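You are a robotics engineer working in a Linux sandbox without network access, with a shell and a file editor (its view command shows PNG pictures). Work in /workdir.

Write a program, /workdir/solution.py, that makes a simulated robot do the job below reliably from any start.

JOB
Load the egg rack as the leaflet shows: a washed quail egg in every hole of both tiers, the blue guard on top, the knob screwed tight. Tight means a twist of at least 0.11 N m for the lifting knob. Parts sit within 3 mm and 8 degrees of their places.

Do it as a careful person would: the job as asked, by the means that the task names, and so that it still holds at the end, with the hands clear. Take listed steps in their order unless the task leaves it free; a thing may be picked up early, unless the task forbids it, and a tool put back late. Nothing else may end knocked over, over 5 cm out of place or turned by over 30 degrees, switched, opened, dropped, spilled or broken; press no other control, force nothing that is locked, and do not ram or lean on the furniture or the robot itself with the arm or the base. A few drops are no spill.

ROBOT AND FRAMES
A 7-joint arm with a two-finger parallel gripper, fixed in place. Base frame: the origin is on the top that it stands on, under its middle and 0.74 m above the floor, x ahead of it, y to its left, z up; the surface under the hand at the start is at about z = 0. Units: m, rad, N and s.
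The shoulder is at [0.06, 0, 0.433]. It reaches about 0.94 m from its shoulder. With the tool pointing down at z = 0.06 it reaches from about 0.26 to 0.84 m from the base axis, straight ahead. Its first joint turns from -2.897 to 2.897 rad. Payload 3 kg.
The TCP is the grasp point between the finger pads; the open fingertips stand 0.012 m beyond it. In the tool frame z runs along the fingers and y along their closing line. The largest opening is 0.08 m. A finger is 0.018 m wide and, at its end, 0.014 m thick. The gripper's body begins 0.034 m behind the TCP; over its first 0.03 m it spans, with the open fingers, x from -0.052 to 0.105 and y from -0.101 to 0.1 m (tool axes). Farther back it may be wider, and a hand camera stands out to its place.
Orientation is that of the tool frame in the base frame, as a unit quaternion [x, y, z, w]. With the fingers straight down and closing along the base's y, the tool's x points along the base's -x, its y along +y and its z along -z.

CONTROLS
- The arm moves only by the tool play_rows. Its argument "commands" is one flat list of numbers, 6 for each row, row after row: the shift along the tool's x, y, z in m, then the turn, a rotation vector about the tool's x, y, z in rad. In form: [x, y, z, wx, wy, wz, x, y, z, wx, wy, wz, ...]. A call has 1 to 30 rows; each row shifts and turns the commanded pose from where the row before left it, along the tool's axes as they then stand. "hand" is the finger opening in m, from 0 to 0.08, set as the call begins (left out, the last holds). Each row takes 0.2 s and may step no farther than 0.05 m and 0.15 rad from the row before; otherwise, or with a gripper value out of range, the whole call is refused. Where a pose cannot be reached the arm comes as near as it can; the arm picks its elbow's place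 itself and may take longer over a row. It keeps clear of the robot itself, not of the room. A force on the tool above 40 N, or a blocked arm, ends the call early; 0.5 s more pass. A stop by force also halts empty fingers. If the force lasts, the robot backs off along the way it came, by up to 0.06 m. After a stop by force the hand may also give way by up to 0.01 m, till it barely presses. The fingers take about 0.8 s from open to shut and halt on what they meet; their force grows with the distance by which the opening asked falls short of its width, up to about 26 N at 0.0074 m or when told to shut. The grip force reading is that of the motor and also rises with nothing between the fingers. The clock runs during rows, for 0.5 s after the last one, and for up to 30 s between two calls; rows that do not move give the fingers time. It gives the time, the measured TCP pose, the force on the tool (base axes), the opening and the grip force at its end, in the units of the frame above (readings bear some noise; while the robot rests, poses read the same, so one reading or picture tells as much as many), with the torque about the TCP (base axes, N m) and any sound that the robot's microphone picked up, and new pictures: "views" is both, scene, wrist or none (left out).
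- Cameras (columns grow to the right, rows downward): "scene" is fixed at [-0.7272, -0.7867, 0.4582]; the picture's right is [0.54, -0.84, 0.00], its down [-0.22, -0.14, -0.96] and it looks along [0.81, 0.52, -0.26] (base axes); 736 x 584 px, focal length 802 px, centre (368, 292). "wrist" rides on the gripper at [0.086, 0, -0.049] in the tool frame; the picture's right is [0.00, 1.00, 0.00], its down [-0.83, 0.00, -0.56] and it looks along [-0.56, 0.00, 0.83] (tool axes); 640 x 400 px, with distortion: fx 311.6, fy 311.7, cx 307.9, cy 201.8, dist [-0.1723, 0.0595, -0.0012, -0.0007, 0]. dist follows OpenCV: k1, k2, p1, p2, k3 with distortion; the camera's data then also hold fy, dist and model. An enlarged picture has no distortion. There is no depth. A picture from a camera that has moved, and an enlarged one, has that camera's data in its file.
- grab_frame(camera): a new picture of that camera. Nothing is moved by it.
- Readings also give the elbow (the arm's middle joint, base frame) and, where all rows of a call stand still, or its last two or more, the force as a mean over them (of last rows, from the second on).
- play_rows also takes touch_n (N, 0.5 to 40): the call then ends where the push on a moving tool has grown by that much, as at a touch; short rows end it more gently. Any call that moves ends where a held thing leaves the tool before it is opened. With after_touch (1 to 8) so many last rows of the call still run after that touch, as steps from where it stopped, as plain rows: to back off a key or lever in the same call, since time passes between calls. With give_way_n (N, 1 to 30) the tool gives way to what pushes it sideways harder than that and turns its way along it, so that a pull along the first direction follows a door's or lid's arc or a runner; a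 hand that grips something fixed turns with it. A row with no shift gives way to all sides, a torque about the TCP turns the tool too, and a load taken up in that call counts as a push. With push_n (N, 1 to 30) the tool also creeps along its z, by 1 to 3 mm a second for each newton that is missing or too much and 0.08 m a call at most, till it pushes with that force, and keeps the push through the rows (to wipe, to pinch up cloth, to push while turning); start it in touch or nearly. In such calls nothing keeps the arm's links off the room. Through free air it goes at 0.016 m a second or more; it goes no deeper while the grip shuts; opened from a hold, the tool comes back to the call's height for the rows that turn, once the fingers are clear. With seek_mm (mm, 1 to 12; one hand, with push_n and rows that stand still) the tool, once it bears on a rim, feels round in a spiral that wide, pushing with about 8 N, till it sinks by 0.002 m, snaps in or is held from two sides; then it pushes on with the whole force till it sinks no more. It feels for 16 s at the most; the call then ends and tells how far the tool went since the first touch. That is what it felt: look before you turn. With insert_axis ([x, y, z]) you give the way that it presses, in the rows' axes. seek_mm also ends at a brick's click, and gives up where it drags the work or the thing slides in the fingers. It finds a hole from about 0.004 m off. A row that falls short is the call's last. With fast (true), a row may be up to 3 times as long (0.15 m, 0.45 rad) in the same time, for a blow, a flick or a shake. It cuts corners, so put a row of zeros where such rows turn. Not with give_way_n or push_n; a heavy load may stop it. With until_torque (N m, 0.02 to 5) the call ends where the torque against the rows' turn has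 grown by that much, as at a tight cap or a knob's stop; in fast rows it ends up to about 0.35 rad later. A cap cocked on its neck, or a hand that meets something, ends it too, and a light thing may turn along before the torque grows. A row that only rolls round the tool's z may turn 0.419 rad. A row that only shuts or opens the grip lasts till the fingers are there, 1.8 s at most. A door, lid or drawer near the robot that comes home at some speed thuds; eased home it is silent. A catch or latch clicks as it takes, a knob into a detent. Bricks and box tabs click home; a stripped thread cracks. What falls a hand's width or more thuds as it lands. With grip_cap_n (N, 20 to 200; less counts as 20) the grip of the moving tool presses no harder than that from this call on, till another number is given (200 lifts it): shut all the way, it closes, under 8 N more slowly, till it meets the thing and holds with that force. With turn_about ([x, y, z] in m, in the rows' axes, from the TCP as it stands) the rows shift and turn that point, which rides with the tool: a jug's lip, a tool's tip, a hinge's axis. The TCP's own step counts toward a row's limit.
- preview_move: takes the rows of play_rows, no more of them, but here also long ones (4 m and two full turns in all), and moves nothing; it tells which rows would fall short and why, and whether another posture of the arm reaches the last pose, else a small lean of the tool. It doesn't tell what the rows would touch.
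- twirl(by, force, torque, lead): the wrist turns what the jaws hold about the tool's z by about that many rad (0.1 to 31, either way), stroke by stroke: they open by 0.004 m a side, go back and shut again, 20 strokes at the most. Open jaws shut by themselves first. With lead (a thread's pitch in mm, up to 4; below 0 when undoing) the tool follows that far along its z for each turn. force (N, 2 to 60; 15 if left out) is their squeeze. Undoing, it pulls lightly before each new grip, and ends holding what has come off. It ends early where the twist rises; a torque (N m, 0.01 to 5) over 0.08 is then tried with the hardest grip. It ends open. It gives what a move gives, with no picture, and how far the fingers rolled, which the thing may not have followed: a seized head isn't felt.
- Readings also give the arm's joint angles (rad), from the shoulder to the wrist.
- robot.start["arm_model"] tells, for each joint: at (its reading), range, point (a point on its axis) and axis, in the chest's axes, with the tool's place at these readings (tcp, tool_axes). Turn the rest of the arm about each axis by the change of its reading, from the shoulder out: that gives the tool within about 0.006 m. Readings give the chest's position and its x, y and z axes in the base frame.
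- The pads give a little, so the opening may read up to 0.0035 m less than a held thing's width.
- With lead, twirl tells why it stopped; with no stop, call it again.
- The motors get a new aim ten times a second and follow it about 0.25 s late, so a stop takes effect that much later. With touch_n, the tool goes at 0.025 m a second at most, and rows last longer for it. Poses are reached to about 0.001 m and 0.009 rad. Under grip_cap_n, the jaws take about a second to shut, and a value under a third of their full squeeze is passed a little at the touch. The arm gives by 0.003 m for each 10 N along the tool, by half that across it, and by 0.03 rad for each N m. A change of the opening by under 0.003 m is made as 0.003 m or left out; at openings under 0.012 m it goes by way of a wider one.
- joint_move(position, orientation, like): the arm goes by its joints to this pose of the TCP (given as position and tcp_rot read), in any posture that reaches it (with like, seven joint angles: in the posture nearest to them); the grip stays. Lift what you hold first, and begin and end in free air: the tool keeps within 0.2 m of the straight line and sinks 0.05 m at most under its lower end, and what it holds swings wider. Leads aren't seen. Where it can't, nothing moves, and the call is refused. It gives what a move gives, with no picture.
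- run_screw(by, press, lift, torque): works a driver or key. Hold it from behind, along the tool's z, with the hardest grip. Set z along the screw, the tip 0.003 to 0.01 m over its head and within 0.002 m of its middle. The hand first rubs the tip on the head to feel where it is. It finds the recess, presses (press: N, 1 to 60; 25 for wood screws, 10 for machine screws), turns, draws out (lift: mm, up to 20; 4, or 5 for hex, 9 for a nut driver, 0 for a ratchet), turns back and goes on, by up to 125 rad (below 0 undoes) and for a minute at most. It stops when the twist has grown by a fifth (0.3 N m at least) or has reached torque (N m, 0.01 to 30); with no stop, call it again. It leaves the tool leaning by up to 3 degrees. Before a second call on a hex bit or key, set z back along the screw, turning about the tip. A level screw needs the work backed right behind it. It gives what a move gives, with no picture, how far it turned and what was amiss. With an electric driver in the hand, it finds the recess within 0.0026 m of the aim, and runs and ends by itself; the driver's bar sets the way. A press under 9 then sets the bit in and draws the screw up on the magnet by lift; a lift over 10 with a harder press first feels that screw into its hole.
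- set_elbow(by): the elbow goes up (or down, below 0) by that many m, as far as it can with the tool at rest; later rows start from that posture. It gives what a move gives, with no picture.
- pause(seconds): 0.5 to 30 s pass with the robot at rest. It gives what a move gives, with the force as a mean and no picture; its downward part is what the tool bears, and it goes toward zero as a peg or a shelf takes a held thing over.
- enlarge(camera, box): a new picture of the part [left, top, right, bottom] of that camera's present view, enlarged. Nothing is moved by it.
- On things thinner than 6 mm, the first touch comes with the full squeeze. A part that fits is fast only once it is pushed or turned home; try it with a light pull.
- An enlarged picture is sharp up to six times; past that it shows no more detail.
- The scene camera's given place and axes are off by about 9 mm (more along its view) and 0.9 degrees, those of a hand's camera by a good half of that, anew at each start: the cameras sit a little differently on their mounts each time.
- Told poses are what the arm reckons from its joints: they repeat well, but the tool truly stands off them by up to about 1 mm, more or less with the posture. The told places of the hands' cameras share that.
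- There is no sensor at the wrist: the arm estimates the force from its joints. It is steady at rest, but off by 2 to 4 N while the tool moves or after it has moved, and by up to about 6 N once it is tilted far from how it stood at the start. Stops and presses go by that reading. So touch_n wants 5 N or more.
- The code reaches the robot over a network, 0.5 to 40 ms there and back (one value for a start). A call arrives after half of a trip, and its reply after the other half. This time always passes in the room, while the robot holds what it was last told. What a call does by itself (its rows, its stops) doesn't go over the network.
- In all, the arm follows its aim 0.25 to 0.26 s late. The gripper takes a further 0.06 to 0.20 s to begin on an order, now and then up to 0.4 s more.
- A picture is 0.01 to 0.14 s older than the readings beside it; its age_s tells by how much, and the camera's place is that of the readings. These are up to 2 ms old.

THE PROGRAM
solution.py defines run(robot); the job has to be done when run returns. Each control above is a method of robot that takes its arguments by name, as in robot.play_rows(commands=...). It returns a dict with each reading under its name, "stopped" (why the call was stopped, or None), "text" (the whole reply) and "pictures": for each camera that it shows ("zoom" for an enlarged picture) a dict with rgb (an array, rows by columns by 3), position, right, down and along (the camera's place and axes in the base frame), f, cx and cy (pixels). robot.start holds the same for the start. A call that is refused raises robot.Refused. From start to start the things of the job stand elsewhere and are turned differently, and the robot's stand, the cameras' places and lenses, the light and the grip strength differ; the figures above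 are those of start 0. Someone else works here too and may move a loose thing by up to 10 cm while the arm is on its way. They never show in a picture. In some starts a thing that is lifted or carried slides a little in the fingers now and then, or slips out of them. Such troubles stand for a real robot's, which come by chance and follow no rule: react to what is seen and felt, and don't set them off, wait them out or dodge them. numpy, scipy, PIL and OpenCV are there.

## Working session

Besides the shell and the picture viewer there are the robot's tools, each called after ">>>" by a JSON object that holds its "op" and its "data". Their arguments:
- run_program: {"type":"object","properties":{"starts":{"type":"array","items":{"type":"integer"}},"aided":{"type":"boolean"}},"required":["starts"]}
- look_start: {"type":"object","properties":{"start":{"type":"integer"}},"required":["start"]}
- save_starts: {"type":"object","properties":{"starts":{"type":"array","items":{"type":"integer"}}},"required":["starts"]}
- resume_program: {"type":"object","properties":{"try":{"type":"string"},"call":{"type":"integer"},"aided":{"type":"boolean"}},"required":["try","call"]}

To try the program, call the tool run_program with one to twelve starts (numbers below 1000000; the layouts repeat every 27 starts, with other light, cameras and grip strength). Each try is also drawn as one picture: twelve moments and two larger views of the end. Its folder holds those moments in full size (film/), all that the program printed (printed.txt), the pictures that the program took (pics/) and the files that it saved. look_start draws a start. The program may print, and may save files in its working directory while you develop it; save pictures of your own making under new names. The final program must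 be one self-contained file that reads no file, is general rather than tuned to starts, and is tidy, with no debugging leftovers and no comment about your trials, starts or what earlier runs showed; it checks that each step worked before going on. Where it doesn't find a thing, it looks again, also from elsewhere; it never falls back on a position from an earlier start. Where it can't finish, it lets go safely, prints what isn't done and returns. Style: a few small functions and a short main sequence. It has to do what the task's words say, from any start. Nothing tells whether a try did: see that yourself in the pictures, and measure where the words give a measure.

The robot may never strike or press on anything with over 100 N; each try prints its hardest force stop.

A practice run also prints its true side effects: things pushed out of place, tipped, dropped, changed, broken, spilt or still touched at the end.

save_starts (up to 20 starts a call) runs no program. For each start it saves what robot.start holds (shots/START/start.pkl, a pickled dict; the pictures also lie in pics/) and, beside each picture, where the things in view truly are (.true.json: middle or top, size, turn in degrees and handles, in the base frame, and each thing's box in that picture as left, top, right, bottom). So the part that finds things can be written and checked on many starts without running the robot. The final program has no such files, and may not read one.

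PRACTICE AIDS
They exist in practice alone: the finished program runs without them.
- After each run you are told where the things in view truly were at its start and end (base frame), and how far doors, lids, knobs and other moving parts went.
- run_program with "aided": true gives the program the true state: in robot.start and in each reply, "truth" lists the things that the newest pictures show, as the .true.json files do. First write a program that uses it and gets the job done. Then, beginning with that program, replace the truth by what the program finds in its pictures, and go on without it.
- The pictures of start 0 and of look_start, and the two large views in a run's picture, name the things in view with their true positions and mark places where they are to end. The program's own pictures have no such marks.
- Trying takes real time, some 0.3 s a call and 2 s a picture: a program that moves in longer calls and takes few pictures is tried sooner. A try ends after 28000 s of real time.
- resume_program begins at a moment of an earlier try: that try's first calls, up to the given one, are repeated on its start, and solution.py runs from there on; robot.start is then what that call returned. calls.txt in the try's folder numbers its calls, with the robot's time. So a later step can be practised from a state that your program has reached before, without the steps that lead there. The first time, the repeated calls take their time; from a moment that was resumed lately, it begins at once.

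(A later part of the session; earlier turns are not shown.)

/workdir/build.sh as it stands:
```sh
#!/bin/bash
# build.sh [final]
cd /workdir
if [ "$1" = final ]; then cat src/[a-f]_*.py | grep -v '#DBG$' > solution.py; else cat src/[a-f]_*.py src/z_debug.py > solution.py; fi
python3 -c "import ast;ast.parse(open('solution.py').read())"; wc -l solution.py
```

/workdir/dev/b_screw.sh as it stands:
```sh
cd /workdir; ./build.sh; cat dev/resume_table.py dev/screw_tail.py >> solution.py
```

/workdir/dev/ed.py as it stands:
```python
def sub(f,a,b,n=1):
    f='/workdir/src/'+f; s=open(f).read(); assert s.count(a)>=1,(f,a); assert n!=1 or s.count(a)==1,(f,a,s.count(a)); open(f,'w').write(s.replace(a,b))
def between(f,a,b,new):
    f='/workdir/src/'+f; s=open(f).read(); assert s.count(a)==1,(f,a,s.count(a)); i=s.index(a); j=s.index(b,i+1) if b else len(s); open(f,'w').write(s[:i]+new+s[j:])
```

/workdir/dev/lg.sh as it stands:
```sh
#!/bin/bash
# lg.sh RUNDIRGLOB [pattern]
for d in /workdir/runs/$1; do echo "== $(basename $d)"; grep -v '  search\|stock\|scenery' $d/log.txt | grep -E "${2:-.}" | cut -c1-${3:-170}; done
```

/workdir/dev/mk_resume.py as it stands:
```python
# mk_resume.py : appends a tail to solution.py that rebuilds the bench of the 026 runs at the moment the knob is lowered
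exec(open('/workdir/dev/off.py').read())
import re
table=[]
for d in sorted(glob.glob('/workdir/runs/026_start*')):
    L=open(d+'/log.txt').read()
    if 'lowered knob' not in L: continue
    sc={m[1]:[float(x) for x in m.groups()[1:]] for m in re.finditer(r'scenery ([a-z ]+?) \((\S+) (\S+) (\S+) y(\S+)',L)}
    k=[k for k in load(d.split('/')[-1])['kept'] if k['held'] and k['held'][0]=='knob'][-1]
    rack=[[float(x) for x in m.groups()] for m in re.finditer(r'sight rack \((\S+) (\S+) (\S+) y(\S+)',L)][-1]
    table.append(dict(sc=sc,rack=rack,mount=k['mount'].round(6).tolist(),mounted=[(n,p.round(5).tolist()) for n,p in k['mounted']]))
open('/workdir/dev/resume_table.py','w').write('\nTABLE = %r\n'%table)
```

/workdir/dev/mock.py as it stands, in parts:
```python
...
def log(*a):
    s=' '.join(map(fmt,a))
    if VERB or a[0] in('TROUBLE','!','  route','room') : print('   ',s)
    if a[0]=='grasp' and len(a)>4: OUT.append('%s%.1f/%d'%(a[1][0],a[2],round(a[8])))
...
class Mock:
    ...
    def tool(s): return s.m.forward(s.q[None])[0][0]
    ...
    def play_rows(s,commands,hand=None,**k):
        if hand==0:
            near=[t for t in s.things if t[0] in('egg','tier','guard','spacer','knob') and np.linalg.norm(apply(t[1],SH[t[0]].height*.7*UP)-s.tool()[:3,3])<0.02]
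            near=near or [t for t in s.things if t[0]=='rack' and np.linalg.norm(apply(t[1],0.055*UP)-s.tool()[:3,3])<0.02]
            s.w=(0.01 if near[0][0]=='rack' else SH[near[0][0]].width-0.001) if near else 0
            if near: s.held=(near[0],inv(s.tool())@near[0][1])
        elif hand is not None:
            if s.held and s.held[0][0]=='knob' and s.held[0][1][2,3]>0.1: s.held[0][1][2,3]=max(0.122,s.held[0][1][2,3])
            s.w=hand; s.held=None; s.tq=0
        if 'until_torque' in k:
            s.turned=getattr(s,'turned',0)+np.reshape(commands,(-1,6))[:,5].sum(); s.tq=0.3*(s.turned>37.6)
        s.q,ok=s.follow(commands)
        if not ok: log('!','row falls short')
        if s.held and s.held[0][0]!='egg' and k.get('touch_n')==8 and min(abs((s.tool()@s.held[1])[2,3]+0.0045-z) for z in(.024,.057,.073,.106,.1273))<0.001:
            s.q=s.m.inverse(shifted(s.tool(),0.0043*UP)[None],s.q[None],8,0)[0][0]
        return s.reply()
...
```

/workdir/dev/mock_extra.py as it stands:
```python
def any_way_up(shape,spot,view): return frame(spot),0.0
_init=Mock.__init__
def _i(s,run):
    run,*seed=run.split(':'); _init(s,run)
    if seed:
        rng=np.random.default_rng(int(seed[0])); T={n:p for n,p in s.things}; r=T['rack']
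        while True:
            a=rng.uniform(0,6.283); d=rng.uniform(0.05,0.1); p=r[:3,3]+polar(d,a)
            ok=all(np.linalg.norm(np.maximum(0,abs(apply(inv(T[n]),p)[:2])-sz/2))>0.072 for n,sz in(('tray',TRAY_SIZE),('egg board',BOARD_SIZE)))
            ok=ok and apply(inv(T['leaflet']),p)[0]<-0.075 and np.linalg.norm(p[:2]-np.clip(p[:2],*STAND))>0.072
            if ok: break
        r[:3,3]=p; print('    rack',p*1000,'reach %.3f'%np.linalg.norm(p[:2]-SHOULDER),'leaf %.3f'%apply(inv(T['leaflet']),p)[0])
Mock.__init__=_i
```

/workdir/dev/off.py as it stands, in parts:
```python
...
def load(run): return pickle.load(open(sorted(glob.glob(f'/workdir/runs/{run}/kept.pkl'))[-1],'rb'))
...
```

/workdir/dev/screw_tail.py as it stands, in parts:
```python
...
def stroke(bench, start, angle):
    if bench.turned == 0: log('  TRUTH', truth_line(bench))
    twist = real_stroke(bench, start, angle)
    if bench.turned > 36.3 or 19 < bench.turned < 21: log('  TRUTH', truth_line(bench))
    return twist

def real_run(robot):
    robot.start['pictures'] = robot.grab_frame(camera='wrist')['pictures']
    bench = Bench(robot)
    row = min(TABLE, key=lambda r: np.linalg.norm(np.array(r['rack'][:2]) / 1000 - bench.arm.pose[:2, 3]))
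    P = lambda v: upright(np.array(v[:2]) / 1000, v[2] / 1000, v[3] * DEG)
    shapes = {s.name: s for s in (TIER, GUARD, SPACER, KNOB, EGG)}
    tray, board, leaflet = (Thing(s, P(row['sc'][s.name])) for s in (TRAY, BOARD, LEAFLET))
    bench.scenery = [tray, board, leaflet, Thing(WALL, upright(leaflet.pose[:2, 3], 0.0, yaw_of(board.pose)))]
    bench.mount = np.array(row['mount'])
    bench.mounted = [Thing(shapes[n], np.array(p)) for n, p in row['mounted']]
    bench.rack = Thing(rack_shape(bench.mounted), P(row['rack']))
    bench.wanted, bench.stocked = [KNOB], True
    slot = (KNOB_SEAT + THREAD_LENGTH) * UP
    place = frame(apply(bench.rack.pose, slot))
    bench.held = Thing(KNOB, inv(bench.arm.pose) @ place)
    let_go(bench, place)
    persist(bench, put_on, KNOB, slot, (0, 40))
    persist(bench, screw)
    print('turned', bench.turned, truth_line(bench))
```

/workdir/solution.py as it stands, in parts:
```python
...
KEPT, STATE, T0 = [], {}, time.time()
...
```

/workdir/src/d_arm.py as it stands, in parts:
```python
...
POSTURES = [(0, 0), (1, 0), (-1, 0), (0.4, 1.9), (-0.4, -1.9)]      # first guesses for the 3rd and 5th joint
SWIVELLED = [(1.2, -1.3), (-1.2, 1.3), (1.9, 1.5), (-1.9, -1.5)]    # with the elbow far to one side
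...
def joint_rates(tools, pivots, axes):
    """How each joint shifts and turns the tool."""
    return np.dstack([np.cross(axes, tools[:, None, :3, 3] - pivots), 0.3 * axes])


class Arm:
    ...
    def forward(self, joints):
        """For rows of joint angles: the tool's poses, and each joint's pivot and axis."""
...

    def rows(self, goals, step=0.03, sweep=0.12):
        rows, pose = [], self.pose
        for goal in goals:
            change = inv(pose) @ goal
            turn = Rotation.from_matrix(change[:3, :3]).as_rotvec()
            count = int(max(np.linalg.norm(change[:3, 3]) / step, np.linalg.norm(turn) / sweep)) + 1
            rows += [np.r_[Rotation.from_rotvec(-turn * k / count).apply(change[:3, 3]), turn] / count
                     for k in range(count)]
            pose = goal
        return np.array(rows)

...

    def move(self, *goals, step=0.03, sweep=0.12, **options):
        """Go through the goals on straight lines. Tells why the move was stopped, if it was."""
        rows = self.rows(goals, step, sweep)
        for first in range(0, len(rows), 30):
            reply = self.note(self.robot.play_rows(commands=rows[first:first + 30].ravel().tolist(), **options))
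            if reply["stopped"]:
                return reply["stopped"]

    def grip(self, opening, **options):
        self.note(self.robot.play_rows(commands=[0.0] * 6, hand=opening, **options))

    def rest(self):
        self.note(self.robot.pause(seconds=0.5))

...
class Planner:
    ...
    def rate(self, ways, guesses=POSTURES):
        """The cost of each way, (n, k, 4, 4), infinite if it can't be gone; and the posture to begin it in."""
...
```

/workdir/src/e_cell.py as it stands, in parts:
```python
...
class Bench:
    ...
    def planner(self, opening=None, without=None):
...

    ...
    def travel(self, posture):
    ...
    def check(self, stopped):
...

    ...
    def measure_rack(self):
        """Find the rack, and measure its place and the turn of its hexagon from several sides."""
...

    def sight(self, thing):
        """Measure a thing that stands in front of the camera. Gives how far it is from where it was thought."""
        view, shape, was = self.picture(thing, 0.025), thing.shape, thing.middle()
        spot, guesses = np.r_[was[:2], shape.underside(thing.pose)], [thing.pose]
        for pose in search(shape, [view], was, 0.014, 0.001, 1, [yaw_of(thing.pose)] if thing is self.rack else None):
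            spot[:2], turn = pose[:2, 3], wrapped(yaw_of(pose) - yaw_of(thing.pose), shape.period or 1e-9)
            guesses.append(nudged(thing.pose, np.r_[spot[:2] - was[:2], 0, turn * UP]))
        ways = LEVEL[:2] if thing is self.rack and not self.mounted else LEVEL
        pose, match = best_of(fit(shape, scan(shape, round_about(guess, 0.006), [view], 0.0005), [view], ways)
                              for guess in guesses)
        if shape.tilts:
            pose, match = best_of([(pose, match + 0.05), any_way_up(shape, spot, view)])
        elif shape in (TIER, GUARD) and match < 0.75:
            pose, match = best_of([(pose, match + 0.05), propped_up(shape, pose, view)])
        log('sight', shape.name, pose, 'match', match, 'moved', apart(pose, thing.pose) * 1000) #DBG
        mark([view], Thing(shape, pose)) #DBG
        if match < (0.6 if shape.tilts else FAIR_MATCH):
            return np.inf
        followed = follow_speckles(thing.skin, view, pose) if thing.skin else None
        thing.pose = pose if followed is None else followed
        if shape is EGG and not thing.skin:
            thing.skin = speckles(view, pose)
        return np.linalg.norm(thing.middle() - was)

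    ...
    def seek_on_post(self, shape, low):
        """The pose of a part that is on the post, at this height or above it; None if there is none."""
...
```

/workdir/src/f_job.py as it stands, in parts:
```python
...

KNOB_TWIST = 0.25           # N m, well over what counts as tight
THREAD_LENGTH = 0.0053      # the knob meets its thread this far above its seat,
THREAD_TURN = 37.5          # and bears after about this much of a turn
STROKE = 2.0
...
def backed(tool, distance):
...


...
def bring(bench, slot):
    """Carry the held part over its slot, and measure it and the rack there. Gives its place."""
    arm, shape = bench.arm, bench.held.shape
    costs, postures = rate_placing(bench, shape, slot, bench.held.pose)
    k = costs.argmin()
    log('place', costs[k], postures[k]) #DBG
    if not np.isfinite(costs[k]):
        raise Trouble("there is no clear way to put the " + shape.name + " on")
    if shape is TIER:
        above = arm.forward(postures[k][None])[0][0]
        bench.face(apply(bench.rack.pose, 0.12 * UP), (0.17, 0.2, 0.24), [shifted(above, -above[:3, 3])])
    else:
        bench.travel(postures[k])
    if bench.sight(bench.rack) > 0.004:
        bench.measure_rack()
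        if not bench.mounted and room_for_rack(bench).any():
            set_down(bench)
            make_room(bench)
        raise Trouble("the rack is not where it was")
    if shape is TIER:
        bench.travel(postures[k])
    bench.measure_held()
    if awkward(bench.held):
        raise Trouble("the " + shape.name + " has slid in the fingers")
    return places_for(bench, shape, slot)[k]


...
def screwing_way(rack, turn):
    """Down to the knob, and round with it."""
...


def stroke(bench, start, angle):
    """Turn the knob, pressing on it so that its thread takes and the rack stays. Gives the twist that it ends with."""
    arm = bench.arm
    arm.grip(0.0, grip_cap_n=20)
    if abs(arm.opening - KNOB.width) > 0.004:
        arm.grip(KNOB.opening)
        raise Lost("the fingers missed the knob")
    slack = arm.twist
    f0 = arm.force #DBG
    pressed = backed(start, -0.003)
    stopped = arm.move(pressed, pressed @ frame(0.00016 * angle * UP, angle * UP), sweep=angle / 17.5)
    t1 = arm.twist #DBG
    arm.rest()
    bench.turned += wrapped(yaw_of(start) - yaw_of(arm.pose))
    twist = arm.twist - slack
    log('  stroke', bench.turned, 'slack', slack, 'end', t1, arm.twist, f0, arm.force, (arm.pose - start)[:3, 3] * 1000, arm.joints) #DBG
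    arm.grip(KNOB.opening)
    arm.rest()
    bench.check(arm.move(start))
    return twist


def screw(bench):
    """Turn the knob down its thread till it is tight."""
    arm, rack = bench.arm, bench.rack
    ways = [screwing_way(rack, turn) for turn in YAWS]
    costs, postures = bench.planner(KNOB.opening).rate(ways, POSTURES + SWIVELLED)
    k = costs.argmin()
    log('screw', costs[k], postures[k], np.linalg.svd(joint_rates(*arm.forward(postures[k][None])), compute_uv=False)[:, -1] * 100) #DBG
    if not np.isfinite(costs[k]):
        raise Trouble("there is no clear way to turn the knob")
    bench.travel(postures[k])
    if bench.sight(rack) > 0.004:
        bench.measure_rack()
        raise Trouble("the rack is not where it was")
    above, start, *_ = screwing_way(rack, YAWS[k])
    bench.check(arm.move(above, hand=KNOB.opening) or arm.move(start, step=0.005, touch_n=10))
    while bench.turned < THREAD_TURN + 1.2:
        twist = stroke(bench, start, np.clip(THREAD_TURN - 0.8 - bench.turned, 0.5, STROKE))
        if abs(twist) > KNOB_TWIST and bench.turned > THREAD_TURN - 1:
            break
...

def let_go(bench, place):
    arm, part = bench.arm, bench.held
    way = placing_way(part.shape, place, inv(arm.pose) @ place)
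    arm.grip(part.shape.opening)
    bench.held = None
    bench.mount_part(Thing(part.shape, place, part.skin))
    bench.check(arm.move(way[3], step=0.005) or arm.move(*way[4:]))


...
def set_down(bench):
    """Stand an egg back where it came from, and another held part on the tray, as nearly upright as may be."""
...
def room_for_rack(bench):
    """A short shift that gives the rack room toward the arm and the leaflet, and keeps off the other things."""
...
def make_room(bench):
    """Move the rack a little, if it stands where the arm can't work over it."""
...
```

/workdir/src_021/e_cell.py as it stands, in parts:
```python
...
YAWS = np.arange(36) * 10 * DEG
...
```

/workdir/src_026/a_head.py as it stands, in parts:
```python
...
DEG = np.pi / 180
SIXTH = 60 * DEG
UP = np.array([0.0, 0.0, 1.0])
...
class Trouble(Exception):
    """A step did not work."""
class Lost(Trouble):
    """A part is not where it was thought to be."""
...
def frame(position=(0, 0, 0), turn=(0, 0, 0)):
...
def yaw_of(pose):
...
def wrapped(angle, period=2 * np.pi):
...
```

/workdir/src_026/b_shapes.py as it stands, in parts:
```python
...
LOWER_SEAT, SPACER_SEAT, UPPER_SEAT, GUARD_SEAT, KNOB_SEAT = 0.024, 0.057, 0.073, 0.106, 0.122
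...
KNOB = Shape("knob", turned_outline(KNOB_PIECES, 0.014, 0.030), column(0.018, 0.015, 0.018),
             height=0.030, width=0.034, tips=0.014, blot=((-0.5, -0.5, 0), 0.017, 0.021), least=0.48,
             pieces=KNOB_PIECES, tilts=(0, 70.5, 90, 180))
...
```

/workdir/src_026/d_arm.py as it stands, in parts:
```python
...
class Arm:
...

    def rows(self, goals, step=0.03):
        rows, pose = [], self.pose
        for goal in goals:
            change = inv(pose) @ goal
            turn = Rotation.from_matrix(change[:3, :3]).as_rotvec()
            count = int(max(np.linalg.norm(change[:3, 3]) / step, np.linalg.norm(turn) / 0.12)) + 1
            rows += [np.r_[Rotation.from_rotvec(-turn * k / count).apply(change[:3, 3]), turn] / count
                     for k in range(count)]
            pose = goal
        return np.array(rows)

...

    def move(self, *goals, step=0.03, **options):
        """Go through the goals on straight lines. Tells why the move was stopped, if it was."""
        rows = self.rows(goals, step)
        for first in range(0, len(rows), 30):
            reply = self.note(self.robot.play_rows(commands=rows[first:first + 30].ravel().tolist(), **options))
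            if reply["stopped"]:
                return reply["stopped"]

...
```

```bash
cd /workdir && dev/lg.sh '04[23]_*' . 175
```

```text
== 042_start57
  6 placed knob [-0.36 0.54 0.00] 0.83 pic 0
  6 screw 0.49 [0.56 -0.12 -0.04 2.30 -0.00 0.96 -1.23] [11.85]
  7 POSTURE [0.56 -0.10 0.04 2.35 0.01 0.90 -0.79] [-0.10 0.41 0.73 2.36 -0.56 0.54 -1.71]
  8 POSTURE [0.56 -0.12 -0.04 2.30 -0.00 0.96 -1.23] [-0.32 0.34 0.87 2.42 -0.51 0.55 -2.18]
 10 sight rack (463.3 278.8 0.0 y-28.3 t0.0) match 0.82 moved 0.33 pic 1
 14   TRUTH rack [0.463, 0.278] -88.0 knob 0.143 rel 40 eggs 3
 17   stroke 2.00 slack 0.13 end 0.11 0.15 [-0.60 -0.40 -0.40] [-5.20 -3.60 7.20] [-0.68 -0.47 -0.90] [0.27 0.42 0.28 2.40 -0.34 0.36 -0.29]
 23   stroke 4.00 slack -0.09 end 0.03 0.03 [0.30 -0.90 0.80] [-3.20 -6.10 4.40] [-0.88 -1.37 -1.70] [0.27 0.42 0.28 2.40 -0.34 0.36 -0.29]
 29   stroke 6.01 slack -0.11 end 0.09 0.09 [0.70 -2.90 0.30] [-3.80 -6.40 4.70] [-1.18 -0.17 -1.30] [0.27 0.42 0.28 2.40 -0.34 0.35 -0.29]
 35   stroke 8.00 slack 0.09 end 0.02 -0.03 [-1.90 -5.30 1.80] [-3.80 -6.50 5.60] [-1.28 -0.27 -0.80] [0.27 0.42 0.29 2.40 -0.34 0.35 -0.29]
 41   stroke 10.00 slack 0.05 end 0.01 -0.02 [-0.90 -4.80 -0.30] [-4.60 -7.10 6.30] [-0.98 -0.57 -0.80] [0.26 0.42 0.29 2.40 -0.34 0.35 -0.29]
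 47   stroke 12.01 slack 0.11 end -0.08 -0.08 [-2.00 -6.70 1.10] [-4.60 -8.00 7.40] [-0.78 -0.07 -0.60] [0.26 0.42 0.29 2.40 -0.34 0.35 -0.29]
 53   stroke 14.01 slack 0.09 end 0.10 0.10 [0.70 -4.70 1.10] [-5.30 -8.30 6.40] [-0.88 -0.67 -1.20] [0.27 0.42 0.29 2.40 -0.35 0.36 -0.28]
 59   stroke 16.01 slack -0.04 end -0.03 -0.04 [0.60 -4.10 0.80] [-4.80 -5.00 4.40] [-0.88 0.23 -1.80] [0.26 0.43 0.29 2.40 -0.35 0.35 -0.29]
 65   stroke 18.00 slack 0.11 end 0.02 0.04 [-0.10 -0.80 0.00] [-5.40 -1.50 7.60] [-1.08 -0.47 -1.10] [0.26 0.42 0.29 2.40 -0.35 0.36 -0.28]
 71   stroke 20.01 slack -0.04 end 0.11 0.11 [-1.00 4.50 1.50] [-4.60 1.80 3.00] [-1.18 -0.37 -1.90] [0.26 0.43 0.29 2.40 -0.36 0.35 -0.27]
 76   TRUTH rack [0.463, 0.28] -88.0 knob 0.14 rel 339 eggs 3
 79   stroke 22.01 slack 0.12 end 0.28 0.27 [-0.90 5.50 0.40] [-7.20 1.80 6.70] [-1.38 -0.97 -1.80] [0.26 0.43 0.29 2.40 -0.35 0.35 -0.28]
 85   stroke 24.01 slack -0.09 end -0.04 -0.01 [1.00 4.90 -0.90] [-4.90 0.80 6.50] [-1.48 -0.97 -1.50] [0.26 0.43 0.29 2.40 -0.36 0.36 -0.28]
 91   stroke 26.01 slack 0.10 end 0.05 0.05 [-0.70 3.40 -0.10] [-3.60 5.20 -0.10] [-1.08 -0.57 -2.60] [0.25 0.43 0.30 2.40 -0.35 0.35 -0.28]
 97   stroke 28.01 slack 0.07 end 0.14 0.13 [0.20 5.30 1.20] [-5.70 1.80 6.50] [-1.28 -0.87 -0.20] [0.26 0.42 0.29 2.40 -0.35 0.35 -0.29]
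103   stroke 30.02 slack 0.05 end 0.12 0.13 [-1.20 3.80 0.60] [-0.90 -1.80 1.50] [-1.18 -2.67 -3.20] [0.26 0.43 0.29 2.40 -0.35 0.34 -0.28]
109   stroke 32.02 slack 0.04 end 0.04 0.08 [-0.40 -4.20 0.70] [-2.20 -5.80 9.30] [-0.28 -0.87 0.20] [0.26 0.42 0.29 2.40 -0.35 0.35 -0.29]
115   stroke 34.02 slack 0.13 end 0.09 0.09 [-2.10 -6.60 1.90] [0.80 -6.20 1.80] [0.32 0.03 -3.10] [0.27 0.43 0.28 2.40 -0.36 0.35 -0.28]
121   stroke 36.02 slack 0.06 end 0.03 0.02 [0.40 -3.70 -0.60] [1.50 -5.60 5.20] [0.82 0.43 -0.70] [0.26 0.43 0.29 2.39 -0.36 0.36 -0.28]
127   stroke 36.70 slack -0.06 end 0.15 0.14 [-0.50 -4.70 0.60] [2.30 -3.70 0.40] [-0.08 0.43 -3.00] [-0.02 0.49 0.53 2.37 -0.64 0.41 -1.40]
132   TRUTH rack [0.464, 0.279] -89.0 knob 0.137 rel 105 eggs 4
135   stroke 37.20 slack -0.01 end 0.16 0.14 [-0.10 0.60 -0.40] [-0.30 -2.60 8.40] [0.72 0.13 -0.60] [-0.06 0.50 0.57 2.37 -0.67 0.43 -1.56]
140   TRUTH rack [0.464, 0.279] -89.0 knob 0.137 rel 76 eggs 4
143   stroke 37.70 slack -0.19 end 0.25 0.15 [-0.50 -0.10 1.30] [0.00 0.50 1.40] [-0.38 0.43 -2.80] [-0.05 0.50 0.56 2.37 -0.68 0.43 -1.56]
148   TRUTH rack [0.464, 0.279] -89.0 knob 0.137 rel 49 eggs 4
151 sight rack (464.3 278.9 0.0 y-30.5 t0.0) match 0.84 moved 1.04 pic 2
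152 POSTURE [-0.60 -0.27 1.18 2.33 0.31 0.93 -2.76] [-0.23 0.28 0.77 2.55 -0.49 0.43 -3.56]
153 POSTURE [0.93 -0.02 -0.11 2.14 -0.16 1.05 -3.11] [-0.97 -1.32 1.64 2.30 1.32 1.26 0.80]
156 POSTURE [-0.93 -1.25 1.36 2.24 1.09 1.44 0.83] [-1.74 -0.46 2.38 2.33 0.37 0.50 -0.16]
157 POSTURE [-1.36 -0.31 1.43 2.33 0.76 0.56 0.10] [-0.33 0.55 0.40 2.03 -0.35 0.22 -0.52]
158 POSTURE [-0.65 0.19 0.44 2.18 0.40 0.42 -0.08] [-0.68 0.81 0.56 1.76 -0.36 0.30 -0.93]
159 POSTURE [-0.83 0.33 0.52 2.04 0.39 0.46 -0.28] [-0.78 0.94 0.63 1.59 -0.36 0.37 -1.14]
160 POSTURE [-0.98 -0.16 0.48 2.32 1.15 0.63 0.36] [-1.27 0.64 0.98 2.04 0.28 0.10 -0.52]
161 POSTURE [-0.39 0.07 0.51 2.35 0.21 0.49 0.05] [-0.38 0.69 0.52 2.02 -0.55 0.31 -0.79]
162 POSTURE [0.49 -0.50 0.04 2.65 0.14 0.88 0.62] [-0.63 0.17 1.13 2.62 -0.16 0.34 -0.58]
164 on post knob (463.4 278.6 121.5 y-30.5 t0.8) 0.78 off 0.93 pic 3,4
== 043_start103
  6 placed knob [-0.67 -0.41 0.00] 0.83 pic 0
  6 screw inf [0.00 0.00 0.00 0.00 0.00 0.00 0.00] [0.00]
  6 TROUBLE there is no clear way to turn the knob
  9 screw inf [0.00 0.00 0.00 0.00 0.00 0.00 0.00] [0.00]
  9 TROUBLE there is no clear way to turn the knob
 12 screw inf [0.00 0.00 0.00 0.00 0.00 0.00 0.00] [0.00]
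 12 TROUBLE there is no clear way to turn the knob
 15 screw inf [0.00 0.00 0.00 0.00 0.00 0.00 0.00] [0.00]
 15 TROUBLE there is no clear way to turn the knob
 18 screw inf [0.00 0.00 0.00 0.00 0.00 0.00 0.00] [0.00]
 18 TROUBLE there is no clear way to turn the knob
 21 screw inf [0.00 0.00 0.00 0.00 0.00 0.00 0.00] [0.00]
 21 TROUBLE there is no clear way to turn the knob
 24 screw inf [0.00 0.00 0.00 0.00 0.00 0.00 0.00] [0.00]
 24 TROUBLE there is no clear way to turn the knob
 27 screw inf [0.00 0.00 0.00 0.00 0.00 0.00 0.00] [0.00]
 27 TROUBLE there is no clear way to turn the knob
 30 screw inf [0.00 0.00 0.00 0.00 0.00 0.00 0.00] [0.00]
 30 TROUBLE there is no clear way to turn the knob
 33 screw inf [0.00 0.00 0.00 0.00 0.00 0.00 0.00] [0.00]
 33 TROUBLE there is no clear way to turn the knob
 36 Traceback (most recent call last):
  File "solution.py", line 1675, in run
    try: real_run(Spy(robot))
         ~~~~~~~~^^^^^^^^^^^^
  File "solution.py", line 1717, in real_run
    persist(bench, screw)
    ~~~~~~~^^^^^^^^^^^^^^
  File "solution.py", line 1596, in persist
    raise Trouble(reason)
<run_path>.Trouble: there is no clear way to turn the knob
```

```bash
cd /workdir && cat > /tmp/e3.py <<'EOF'
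exec(open('/workdir/dev/ed.py').read())
sub('f_job.py', '''KNOB_TWIST = 0.25           # N m, well over what counts as tight
''', '''KNOB_TWIST = 0.35           # N m; well over what counts as tight, as the reading is rough
''')
between('f_job.py', 'def stroke(bench', 'def let_go(', '''def stroke(bench, start, angle):
    """Turn the knob, pressing on it so that its thread takes and the rack stays. Gives the twist that it ends with."""
    arm, pressed = bench.arm, backed(start, -0.003)
    arm.grip(0.0, grip_cap_n=20)
    gripped = abs(arm.opening - KNOB.width) < 0.004
    if gripped:
        arm.move(pressed, pressed @ frame(THREAD_LENGTH * angle / THREAD_TURN * UP, angle * UP))
        arm.rest()
        bench.turned += wrapped(yaw_of(start) - yaw_of(arm.pose))
    twist = arm.twist
    log('  stroke', bench.turned, arm.twist, arm.force, (arm.pose - start)[:3, 3] * 1000, arm.joints) #DBG
    arm.grip(KNOB.opening)
    arm.rest()
    bench.check(arm.move(start))
    if not gripped:
        raise Lost("the fingers missed the knob")
    return twist


def strokes(bench, turn, angles):
    """Go down to the knob, turn it by these angles, and look again. Tells whether it was found to be tight."""
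    arm, yaw = bench.arm, yaw_of(bench.rack.pose)
    above, start, *_ = screwing_way(bench.rack, turn)
    try:
        bench.check(arm.move(above, hand=KNOB.opening) or arm.move(start, step=0.005, touch_n=10))
        twists = [stroke(bench, start, angle) for angle in angles]
    finally:
        arm.move(above, step=0.01)
    bench.check_rack()
    followed = wrapped(yaw - yaw_of(bench.rack.pose), SIXTH)
    bench.turned -= followed
    log('  followed', followed / DEG, bench.turned) #DBG
    return twists[-1] > KNOB_TWIST or followed > 6 * DEG


def screw(bench):
    """Turn the knob down its thread, then by little steps till it is felt to be tight or takes the rack along."""
    ways = [screwing_way(bench.rack, turn) for turn in YAWS]
    costs, postures = bench.planner(KNOB.opening).rate(ways, POSTURES + SWIVELLED)
    k = costs.argmin()
    log('screw', costs[k], postures[k], np.linalg.svd(joint_rates(*bench.arm.forward(postures[k][None])), compute_uv=False)[:, -1] * 100) #DBG
    if not np.isfinite(costs[k]):
        raise Trouble("there is no clear way to turn the knob")
    bench.travel(postures[k])
    bench.check_rack()
    for _ in range(8):
        left = THREAD_TURN - bench.turned
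        if left > 0.15:
            count = int(left / STROKE) + 1
            strokes(bench, YAWS[k], [left / count] * min(count, 5))
        elif strokes(bench, YAWS[k], [max(left, 0) + 0.45]):
            pose = bench.seek_on_post(KNOB, KNOB_SEAT)
            if pose is None or pose[2, 3] > KNOB_SEAT + 0.002:
                raise Trouble("the knob is not seen to be down")
            return
    raise Trouble("the knob does not get tight")


''')
sub('f_job.py', '''    if bench.sight(bench.rack) > 0.004:
        bench.measure_rack()
        if not bench.mounted and room_for_rack(bench).any():
            set_down(bench)
            make_room(bench)
        raise Trouble("the rack is not where it was")
''', '''    try:
        bench.check_rack()
    except Trouble:
        if not bench.mounted and room_for_rack(bench).any():
            set_down(bench)
            make_room(bench)
        raise
''')
sub('e_cell.py', '''    def sight(self, thing):''', '''    def check_rack(self):
        """Measure the rack from where the hand is. If it has moved far, it is sought anew."""
        if self.sight(self.rack) > 0.004:
            self.measure_rack()
            raise Trouble("the rack is not where it was")

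    def sight(self, thing):''')
sub('d_arm.py', '''    def rows(self, goals, step=0.03, sweep=0.12):''', '''    def rows(self, goals, step=0.03):''')
sub('d_arm.py', '''np.linalg.norm(turn) / sweep)) + 1''', '''np.linalg.norm(turn) / 0.12)) + 1''')
sub('d_arm.py', '''    def move(self, *goals, step=0.03, sweep=0.12, **options):''', '''    def move(self, *goals, step=0.03, **options):''')
sub('d_arm.py', '''        rows = self.rows(goals, step, sweep)
''', '''        rows = self.rows(goals, step)
''')
EOF
python3 /tmp/e3.py
python3 - <<'EOF'
s=open('/workdir/dev/mk_resume.py').read()
s=s.replace("table.append(dict(sc=sc,","st=load(d.split('/')[-1])['start']\n    table.append(dict(home=tool(st['position'],st['tcp_rot']).round(6).tolist(),sc=sc,")
open('/workdir/dev/mk_resume.py','w').write(s)
s=open('/workdir/dev/screw_tail.py').read()
s=s.replace("    bench.mount = np.array(row['mount'])\n","    bench.mount, bench.arm.home_pose = np.array(row['mount']), np.array(row['home'])\n")
s=s.replace("bench.turned > 36.3 or 19 < bench.turned < 21","bench.turned > 36.3")
open('/workdir/dev/screw_tail.py','w').write(s)
EOF
python3 dev/mk_resume.py; python3 dev/mock.py 021_start29 | tail -3 | cut -c1-200; bash dev/b_screw.sh
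```

```text
    TROUBLE the knob does not get tight
Not finished: the knob does not get tight. Still to go on: 
021_start29 calls 1598 35s t0.8/45 e1.4/10 e1.4/20 e1.0/10 e0.9/10 e0.9/10 e1.5/10 s2.1/15 t0.5/45 e1.9/10 e1.9/20 e1.5/20 e1.5/10 e1.3/10 e2.4/20 g1.1/0 k0.8/0
1700 solution.py
```

```bash
cd /workdir && python3 - <<'EOF'
s=open('/workdir/dev/mock.py').read()
s=s.replace("        if 'until_torque' in k:\n","        if s.held and s.held[0][0]=='knob' and k=={} and hand is None and 0.11<s.held[0][1][2,3]<0.13:\n")
s=s.replace("s.tq=0.3*","s.tq=0.5*")
open('/workdir/dev/mock.py','w').write(s)
EOF
python3 dev/mock.py 021_start29 | tail -3 | cut -c1-200
```

```text
    TROUBLE the knob is not seen to be down
Not finished: the knob is not seen to be down. Still to go on: 
021_start29 calls 932 33s t0.8/45 e1.4/10 e1.4/20 e1.0/10 e0.9/10 e0.9/10 e1.5/10 s2.1/15 t0.5/45 e1.9/10 e1.9/20 e1.5/20 e1.5/10 e1.3/10 e2.4/20 g1.1/0 k0.8/0
```

>>> {"op": "resume_program", "data": {"try": "026_start57", "call": 689, "aided": true}}

```text
start 57: the program ran to its end; ended at 1090 s after 168 calls; force stops 0; side effects: none; picture: runs/044_start57/film.png
truly, at the start (base frame, m): egg rack foot middle [0.463, 0.278, 0.067], turned -88.0 degrees; egg tier middle [0.641, 0.237, 0.027], turned 2.0 degrees; washed quail egg middle [0.165, 0.215, 0.03], turned 0.0 degrees; washed quail egg middle [0.217, 0.215, 0.03], turned 90.0 degrees; washed quail egg middle [0.268, 0.216, 0.03], turned -180.0 degrees; washed quail egg middle [0.321, 0.216, 0.03], turned -90.0 degrees; washed quail egg middle [0.165, 0.267, 0.03], turned 0.0 degrees; washed quail egg middle [0.216, 0.267, 0.03], turned 90.0 degrees; egg tier middle [0.801, 0.243, 0.027], turned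 2.0 degrees; washed quail egg middle [0.268, 0.268, 0.03], turned 180.0 degrees; washed quail egg middle [0.32, 0.268, 0.03], turned -90.0 degrees; washed quail egg middle [0.164, 0.319, 0.03], turned 0.0 degrees; washed quail egg middle [0.216, 0.319, 0.03], turned 90.0 degrees; washed quail egg middle [0.268, 0.32, 0.03], turned 180.0 degrees; washed quail egg middle [0.32, 0.32, 0.03], turned -90.0 degrees; orange spacer middle [0.733, 0.377, 0.018], turned 102.0 degrees
truly, at the end (base frame, m): egg rack foot middle [0.463, 0.279, 0.067], turned -88.0 degrees; egg tier middle [0.463, 0.278, 0.041], turned 91.0 degrees; washed quail egg middle [0.503, 0.302, 0.085], turned -90.0 degrees; washed quail egg middle [0.504, 0.257, 0.085], turned 21.0 degrees; washed quail egg middle [0.502, 0.302, 0.035], turned 127.0 degrees; washed quail egg middle [0.463, 0.325, 0.084], turned -95.0 degrees; washed quail egg middle [0.423, 0.301, 0.085], turned -176.0 degrees; egg tier middle [0.463, 0.279, 0.089], turned 91.0 degrees; washed quail egg middle [0.463, 0.232, 0.036], turned -177.0 degrees; washed quail egg middle [0.464, 0.233, 0.085], turned -17.0 degrees; washed quail egg middle [0.423, 0.255, 0.085], turned -175.0 degrees; washed quail egg middle [0.503, 0.256, 0.035], turned 131.0 degrees; blue egg guard middle [0.463, 0.279, 0.114], turned 31.0 degrees; lifting knob middle [0.463, 0.279, 0.137], turned -45.0 degrees; green egg board middle [0.243, 0.271, 0.016], turned 0.0 degrees; egg rack leaflet middle [0.484, 0.595, 0.133], turned 8.0 degrees
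turned 37.94418682357003 rack [0.463, 0.279] -88.0 knob 0.137 rel 43 eggs 4
mounted 17 real 214 s, cpu 3 s
```

>>> {"op": "resume_program", "data": {"try": "026_start103", "call": 620, "aided": true}}

```text
start 103: the program ran to its end; ended at 1105 s after 207 calls; force stops 0; side effects: none; picture: runs/045_start103/film.png
truly, at the start (base frame, m): egg rack foot middle [0.351, 0.077, 0.067], turned -65.0 degrees; egg tier middle [0.256, -0.115, 0.027], turned -90.0 degrees; washed quail egg middle [0.214, 0.378, 0.03], turned -90.0 degrees; washed quail egg middle [0.214, 0.326, 0.03], turned 0.0 degrees; washed quail egg middle [0.214, 0.274, 0.03], turned 90.0 degrees; washed quail egg middle [0.214, 0.222, 0.03], turned 180.0 degrees; washed quail egg middle [0.266, 0.378, 0.03], turned -90.0 degrees; washed quail egg middle [0.266, 0.326, 0.03], turned 0.0 degrees; egg tier middle [0.256, -0.275, 0.027], turned -90.0 degrees; washed quail egg middle [0.266, 0.274, 0.03], turned 90.0 degrees; washed quail egg middle [0.266, 0.222, 0.03], turned 180.0 degrees; washed quail egg middle [0.318, 0.378, 0.03], turned -90.0 degrees; washed quail egg middle [0.318, 0.326, 0.03], turned 0.0 degrees; washed quail egg middle [0.318, 0.274, 0.03], turned 90.0 degrees; washed quail egg middle [0.318, 0.222, 0.03], turned 180.0 degrees; orange spacer middle [0.357, -0.339, 0.018], turned -9.0 degrees
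truly, at the end (base frame, m): egg rack foot middle [0.365, 0.108, 0.067], turned -86.0 degrees; egg tier middle [0.365, 0.108, 0.041], turned 34.0 degrees; washed quail egg middle [0.327, 0.082, 0.036], turned 104.0 degrees; washed quail egg middle [0.364, 0.154, 0.085], turned 46.0 degrees; washed quail egg middle [0.406, 0.087, 0.084], turned 158.0 degrees; washed quail egg middle [0.324, 0.128, 0.035], turned -20.0 degrees; washed quail egg middle [0.362, 0.154, 0.036], turned -1.0 degrees; egg tier middle [0.365, 0.108, 0.089], turned -147.0 degrees; washed quail egg middle [0.327, 0.083, 0.085], turned -45.0 degrees; washed quail egg middle [0.368, 0.062, 0.084], turned 161.0 degrees; washed quail egg middle [0.404, 0.134, 0.035], turned -151.0 degrees; washed quail egg middle [0.325, 0.129, 0.085], turned 15.0 degrees; washed quail egg middle [0.404, 0.133, 0.085], turned -13.0 degrees; blue egg guard middle [0.365, 0.108, 0.114], turned -87.0 degrees; lifting knob middle [0.365, 0.108, 0.137], turned 86.0 degrees; egg rack leaflet middle [0.592, -0.026, 0.133], turned -88.0 degrees
turned 39.29170350542443 rack [0.365, 0.108] -86.0 knob 0.137 rel 172 eggs 6
mounted 17 real 255 s, cpu 4 s
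```

```bash
cd /workdir && dev/lg.sh '04[45]_*' . 135
```

```text
== 044_start57
  6 placed knob [-0.36 0.54 0.00] 0.83 pic 0
  6 screw 0.50 [0.60 0.21 0.00 2.43 0.00 0.50 -0.79] [10.52]
  9 sight rack (463.1 278.8 0.0 y-28.3 t0.0) match 0.83 moved 0.18 pic 1
 13   TRUTH rack [0.463, 0.278] -88.0 knob 0.143 rel 40 eggs 3
 16   stroke 1.97 0.26 [-3.70 -1.00 6.80] [-0.38 -0.16 -0.80] [1.04 0.44 -0.37 2.39 0.45 0.37 0.85]
 22   stroke 3.94 -0.07 [-4.20 0.70 2.70] [0.12 -0.56 -1.50] [1.05 0.45 -0.38 2.39 0.46 0.37 0.85]
 28   stroke 5.92 0.01 [-4.60 -0.80 3.60] [0.02 -0.16 -1.80] [1.03 0.44 -0.36 2.39 0.43 0.37 0.87]
 34   stroke 7.89 -0.08 [-6.60 -0.60 1.40] [0.02 0.04 -1.90] [1.03 0.44 -0.36 2.39 0.44 0.37 0.86]
 40   stroke 9.86 0.14 [-4.40 0.00 3.30] [0.12 0.14 -1.40] [1.04 0.44 -0.37 2.39 0.44 0.37 0.86]
 46 sight rack (463.3 278.7 0.0 y-28.5 t0.0) match 0.83 moved 0.20 pic 2
 46   followed 0.19 9.86
 51   stroke 11.83 0.05 [-2.00 -2.00 5.80] [0.14 -0.07 -0.50] [1.04 0.44 -0.37 2.39 0.45 0.37 0.86]
 57   stroke 13.81 0.07 [-3.60 0.00 0.40] [-0.46 0.43 -3.10] [1.04 0.45 -0.37 2.39 0.46 0.37 0.85]
 63   stroke 15.78 0.03 [-3.30 -0.90 6.30] [0.04 0.13 -0.60] [1.03 0.44 -0.36 2.40 0.43 0.36 0.87]
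 69   stroke 17.76 0.09 [-3.60 1.80 -0.40] [0.14 0.03 -3.70] [1.00 0.44 -0.33 2.39 0.41 0.36 0.89]
 75   stroke 19.73 0.07 [-5.80 -0.30 9.20] [-0.26 0.33 0.30] [1.00 0.43 -0.33 2.40 0.39 0.36 0.90]
 81 sight rack (463.1 279.1 0.0 y-28.6 t0.0) match 0.83 moved 0.46 pic 3
 81   followed 0.08 19.73
 86   stroke 21.70 0.07 [-2.60 -0.70 6.70] [-0.13 -0.21 -0.60] [1.00 0.43 -0.33 2.40 0.39 0.36 0.90]
 92   stroke 23.67 0.07 [0.00 -0.80 -0.50] [0.17 -0.11 -3.00] [0.97 0.43 -0.31 2.40 0.38 0.35 0.90]
 98   stroke 25.65 0.22 [0.30 -3.80 7.80] [0.47 -0.71 0.00] [0.99 0.43 -0.33 2.40 0.39 0.37 0.90]
104   stroke 27.63 0.21 [0.30 1.20 -2.60] [-0.13 -0.21 -3.60] [0.96 0.43 -0.30 2.40 0.38 0.35 0.91]
110   stroke 29.60 0.22 [0.70 -2.00 5.60] [0.07 -0.21 -1.40] [0.98 0.43 -0.32 2.40 0.39 0.35 0.90]
116 sight rack (463.3 278.9 0.0 y-28.5 t0.0) match 0.83 moved 0.29 pic 4
116   followed -0.05 29.60
121   stroke 31.57 0.03 [-1.00 -0.70 1.40] [-0.06 -0.35 -1.30] [0.96 0.43 -0.30 2.40 0.37 0.35 0.92]
127   stroke 33.55 0.13 [-3.90 -1.10 6.00] [0.44 -0.25 -1.40] [0.97 0.43 -0.31 2.40 0.38 0.36 0.91]
133   stroke 35.53 0.04 [-3.60 0.50 0.50] [0.24 -0.15 -2.10] [0.95 0.43 -0.30 2.40 0.36 0.36 0.93]
139   stroke 37.50 0.15 [2.40 -1.90 4.40] [0.04 -0.25 -1.50] [0.96 0.43 -0.30 2.40 0.38 0.35 0.91]
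144   TRUTH rack [0.463, 0.279] -88.0 knob 0.137 rel 54 eggs 4
147 sight rack (463.5 278.8 0.0 y-28.7 t0.0) match 0.83 moved 0.24 pic 5
147   followed 0.15 37.50
152   stroke 37.95 0.41 [-3.20 0.70 2.30] [0.11 0.61 -1.60] [0.62 0.41 -0.01 2.41 0.02 0.33 -0.36]
157   TRUTH rack [0.463, 0.279] -88.0 knob 0.137 rel 43 eggs 4
160 sight rack (463.9 278.9 0.0 y-28.8 t0.0) match 0.83 moved 0.43 pic 6
160   followed 0.16 37.94
166 on post knob (462.8 278.7 121.7 y-28.8 t0.7) 0.75 off 1.17 pic 7,8
== 045_start103
  6 placed knob [-0.67 -0.42 0.00] 0.83 pic 0
  6 screw 1.16 [0.35 -0.17 0.00 2.97 0.00 0.35 -0.87] [8.16]
  9 sight rack (363.8 110.0 0.0 y-6.0 t0.0) match 0.83 moved 0.59 pic 1
 13   TRUTH rack [0.363, 0.11] -65.0 knob 0.143 rel 185 eggs 2
 16   stroke 1.98 0.11 [0.10 0.00 17.20] [0.34 -0.61 0.30] [0.78 0.17 -0.28 2.90 0.61 0.08 0.66]
 22   stroke 3.95 0.05 [-2.30 -2.20 0.30] [0.34 -0.21 -3.70] [0.74 0.18 -0.24 2.90 0.57 0.09 0.69]
 28   stroke 5.93 0.00 [0.60 -3.10 14.20] [0.34 -0.61 -0.30] [0.77 0.17 -0.28 2.90 0.55 0.09 0.71]
 34   stroke 7.90 0.01 [0.80 -1.20 -6.40] [0.24 -0.21 -3.40] [0.70 0.18 -0.20 2.90 0.56 0.07 0.69]
 40   stroke 9.87 0.24 [-7.20 3.90 22.00] [-1.26 0.89 1.30] [0.73 0.15 -0.25 2.92 0.50 0.09 0.74]
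 46 sight rack (363.7 110.4 0.0 y-6.7 t0.0) match 0.59 moved 0.37 pic 2
 46   followed 0.66 9.85
 51   stroke 11.83 -0.06 [3.70 -2.20 15.70] [0.66 -1.18 -0.20] [0.70 0.16 -0.22 2.91 0.49 0.08 0.74]
 57   stroke 13.82 0.21 [4.70 -3.80 -0.10] [0.06 -0.58 -3.40] [0.67 0.17 -0.19 2.91 0.48 0.07 0.76]
 63   stroke 15.79 0.05 [-0.90 -0.70 15.70] [-0.34 -0.28 -0.30] [0.70 0.16 -0.22 2.91 0.45 0.08 0.78]
 69   stroke 17.76 0.03 [-1.20 -1.40 -0.80] [-0.24 -0.38 -3.30] [0.65 0.17 -0.18 2.91 0.44 0.08 0.79]
 75   stroke 19.74 0.09 [-6.80 1.70 10.90] [-0.44 -0.08 -0.30] [0.69 0.16 -0.22 2.91 0.47 0.09 0.76]
 81 sight rack (363.1 110.5 0.0 y-7.5 t0.0) match 0.61 moved 0.61 pic 3
 81   followed 0.83 19.72
 86   stroke 21.70 0.15 [-2.60 -1.50 18.50] [0.26 -0.38 0.10] [0.68 0.15 -0.22 2.92 0.42 0.08 0.81]
 92   stroke 23.68 0.15 [-0.80 -2.10 6.30] [0.06 -0.08 -2.80] [0.63 0.17 -0.17 2.91 0.41 0.07 0.80]
 98   stroke 25.65 0.16 [2.30 0.10 9.70] [0.56 -0.48 0.00] [0.68 0.16 -0.22 2.92 0.41 0.07 0.81]
104   stroke 27.62 0.00 [2.60 -0.20 0.70] [0.06 -0.18 -3.40] [0.62 0.17 -0.16 2.91 0.40 0.07 0.81]
110   stroke 29.60 0.15 [1.80 -0.50 4.80] [-0.14 -0.08 -0.70] [0.64 0.16 -0.18 2.92 0.38 0.07 0.84]
116 sight rack (363.8 110.7 0.0 y-7.9 t0.0) match 0.61 moved 0.73 pic 4
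116   followed 0.35 29.60
121   stroke 31.57 0.15 [3.80 1.10 0.50] [0.96 0.24 -1.60] [0.53 0.16 -0.10 2.92 0.32 0.07 0.87]
127   stroke 33.55 0.17 [3.20 3.90 2.60] [0.16 0.94 -1.60] [0.58 0.16 -0.14 2.92 0.31 0.06 0.89]
133   stroke 35.53 0.01 [2.10 2.50 4.30] [-0.44 1.54 -1.50] [0.57 0.16 -0.13 2.92 0.33 0.06 0.87]
139   stroke 37.50 0.16 [5.90 -3.20 -0.20] [0.16 -0.26 -2.10] [0.56 0.16 -0.13 2.92 0.31 0.07 0.88]
144   TRUTH rack [0.366, 0.109] -77.0 knob 0.137 rel 210 eggs 4
147 sight rack (366.2 108.4 0.0 y-7.2 t0.0) match 0.52 moved 3.22 pic 5
147   followed -0.71 37.52
152   stroke 37.95 0.24 [-1.70 -2.30 7.80] [-0.27 -0.14 -0.80] [0.17 0.15 0.11 2.92 -0.23 0.07 -0.28]
157   TRUTH rack [0.366, 0.109] -77.0 knob 0.137 rel 185 eggs 4
160 sight rack (366.4 108.5 0.0 y-7.5 t0.0) match 0.51 moved 0.24 pic 6
160   followed 0.30 37.95
165   stroke 38.40 0.22 [1.60 -1.90 3.50] [-0.29 0.07 -1.60] [0.10 0.16 0.15 2.92 -0.32 0.07 -0.21]
170   TRUTH rack [0.366, 0.108] -79.0 knob 0.137 rel 173 eggs 4
173 sight rack (366.3 108.2 0.0 y-7.1 t0.0) match 0.53 moved 0.36 pic 7
173   followed -0.34 38.40
178   stroke 38.84 0.27 [0.50 -1.20 5.50] [-0.38 0.41 -2.10] [0.06 0.17 0.17 2.91 -0.40 0.08 -0.15]
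183   TRUTH rack [0.365, 0.108] -85.0 knob 0.137 rel 172 eggs 5
186 sight rack (365.2 107.9 0.0 y-7.1 t0.0) match 0.50 moved 1.06 pic 8
186   followed 0.02 38.84
191   stroke 39.29 0.47 [2.30 -1.80 8.40] [0.25 0.36 -2.10] [0.01 0.17 0.20 2.90 -0.47 0.08 -0.10]
196   TRUTH rack [0.365, 0.108] -86.0 knob 0.137 rel 172 eggs 6
199 sight rack (365.3 107.8 0.0 y-7.0 t0.0) match 0.49 moved 0.15 pic 9
199   followed -0.09 39.29
205 on post knob (364.8 107.7 121.7 y-7.0 t1.0) 0.77 off 0.53 pic 10,11
```

```bash
cd /workdir && ./build.sh && cat dev/resume_table.py dev/screw_tail.py >> solution.py && cat >> solution.py <<'EOF'

def strokes(bench, turn, angles):
    arm = bench.arm
    above, start, *_ = screwing_way(bench.rack, turn)
    arm.move(above, hand=KNOB.opening); arm.move(start, step=0.005, touch_n=10)
    def L(tag): log(tag, (arm.pose - start)[:3, 3] * 1000, arm.force, arm.twist, arm.opening * 1000, STATE['time'])
    pressed = backed(start, -0.003)
    for n in range(4):
        L('begin')
        arm.grip(0.0, grip_cap_n=20); L(' grip')
        arm.move(pressed, pressed @ frame(0.0003 * UP, 2 * UP)); L(' roll')
        arm.rest(); L(' rest')
        arm.grip(KNOB.opening); L(' open')
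        arm.rest(); L(' rest')
        if n > 1: arm.grip(KNOB.opening); L(' still row')
        arm.move(start); L(' back')
    raise KeyError
EOF
```

```text
1700 solution.py
```

>>> {"op": "resume_program", "data": {"try": "026_start103", "call": 620, "aided": true}}

```text
start 103: the program ran to its end; ended at 810 s after 37 calls; force stops 0; side effects: none; picture: runs/046_start103/film.png
truly, at the start (base frame, m): egg rack foot middle [0.351, 0.077, 0.067], turned -65.0 degrees; egg tier middle [0.256, -0.115, 0.027], turned -90.0 degrees; washed quail egg middle [0.214, 0.378, 0.03], turned -90.0 degrees; washed quail egg middle [0.214, 0.326, 0.03], turned 0.0 degrees; washed quail egg middle [0.214, 0.274, 0.03], turned 90.0 degrees; washed quail egg middle [0.214, 0.222, 0.03], turned 180.0 degrees; washed quail egg middle [0.266, 0.378, 0.03], turned -90.0 degrees; washed quail egg middle [0.266, 0.326, 0.03], turned 0.0 degrees; egg tier middle [0.256, -0.275, 0.027], turned -90.0 degrees; washed quail egg middle [0.266, 0.274, 0.03], turned 90.0 degrees; washed quail egg middle [0.266, 0.222, 0.03], turned 180.0 degrees; washed quail egg middle [0.318, 0.378, 0.03], turned -90.0 degrees; washed quail egg middle [0.318, 0.326, 0.03], turned 0.0 degrees; washed quail egg middle [0.318, 0.274, 0.03], turned 90.0 degrees; washed quail egg middle [0.318, 0.222, 0.03], turned 180.0 degrees; orange spacer middle [0.357, -0.339, 0.018], turned -9.0 degrees
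truly, at the end (base frame, m): egg rack foot middle [0.363, 0.109, 0.067], turned -68.0 degrees; egg tier middle [0.363, 0.109, 0.041], turned 52.0 degrees; washed quail egg middle [0.347, 0.152, 0.085], turned 64.0 degrees; washed quail egg middle [0.409, 0.102, 0.084], turned 176.0 degrees; washed quail egg middle [0.318, 0.115, 0.035], turned -2.0 degrees; washed quail egg middle [0.346, 0.152, 0.036], turned 16.0 degrees; egg tier middle [0.363, 0.109, 0.09], turned -129.0 degrees; washed quail egg middle [0.335, 0.073, 0.085], turned -27.0 degrees; washed quail egg middle [0.38, 0.066, 0.084], turned -178.0 degrees; washed quail egg middle [0.392, 0.145, 0.036], turned -128.0 degrees; washed quail egg middle [0.318, 0.116, 0.085], turned 27.0 degrees; washed quail egg middle [0.393, 0.145, 0.085], turned 12.0 degrees; blue egg guard middle [0.364, 0.109, 0.114], turned -68.0 degrees; lifting knob middle [0.363, 0.109, 0.142], turned 23.0 degrees; green egg board middle [0.269, 0.302, 0.016], turned -90.0 degrees; egg rack leaflet middle [0.592, -0.026, 0.133], turned -88.0 degrees
^^^^^^^^^^^^^^^^^^^^^^^^^^^^^^^^^^^^^^^^^^^^^^^
  File "solution.py", line 1754, in strokes
    raise KeyError
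KeyError

mounted 17 real 60 s, cpu 1 s
```

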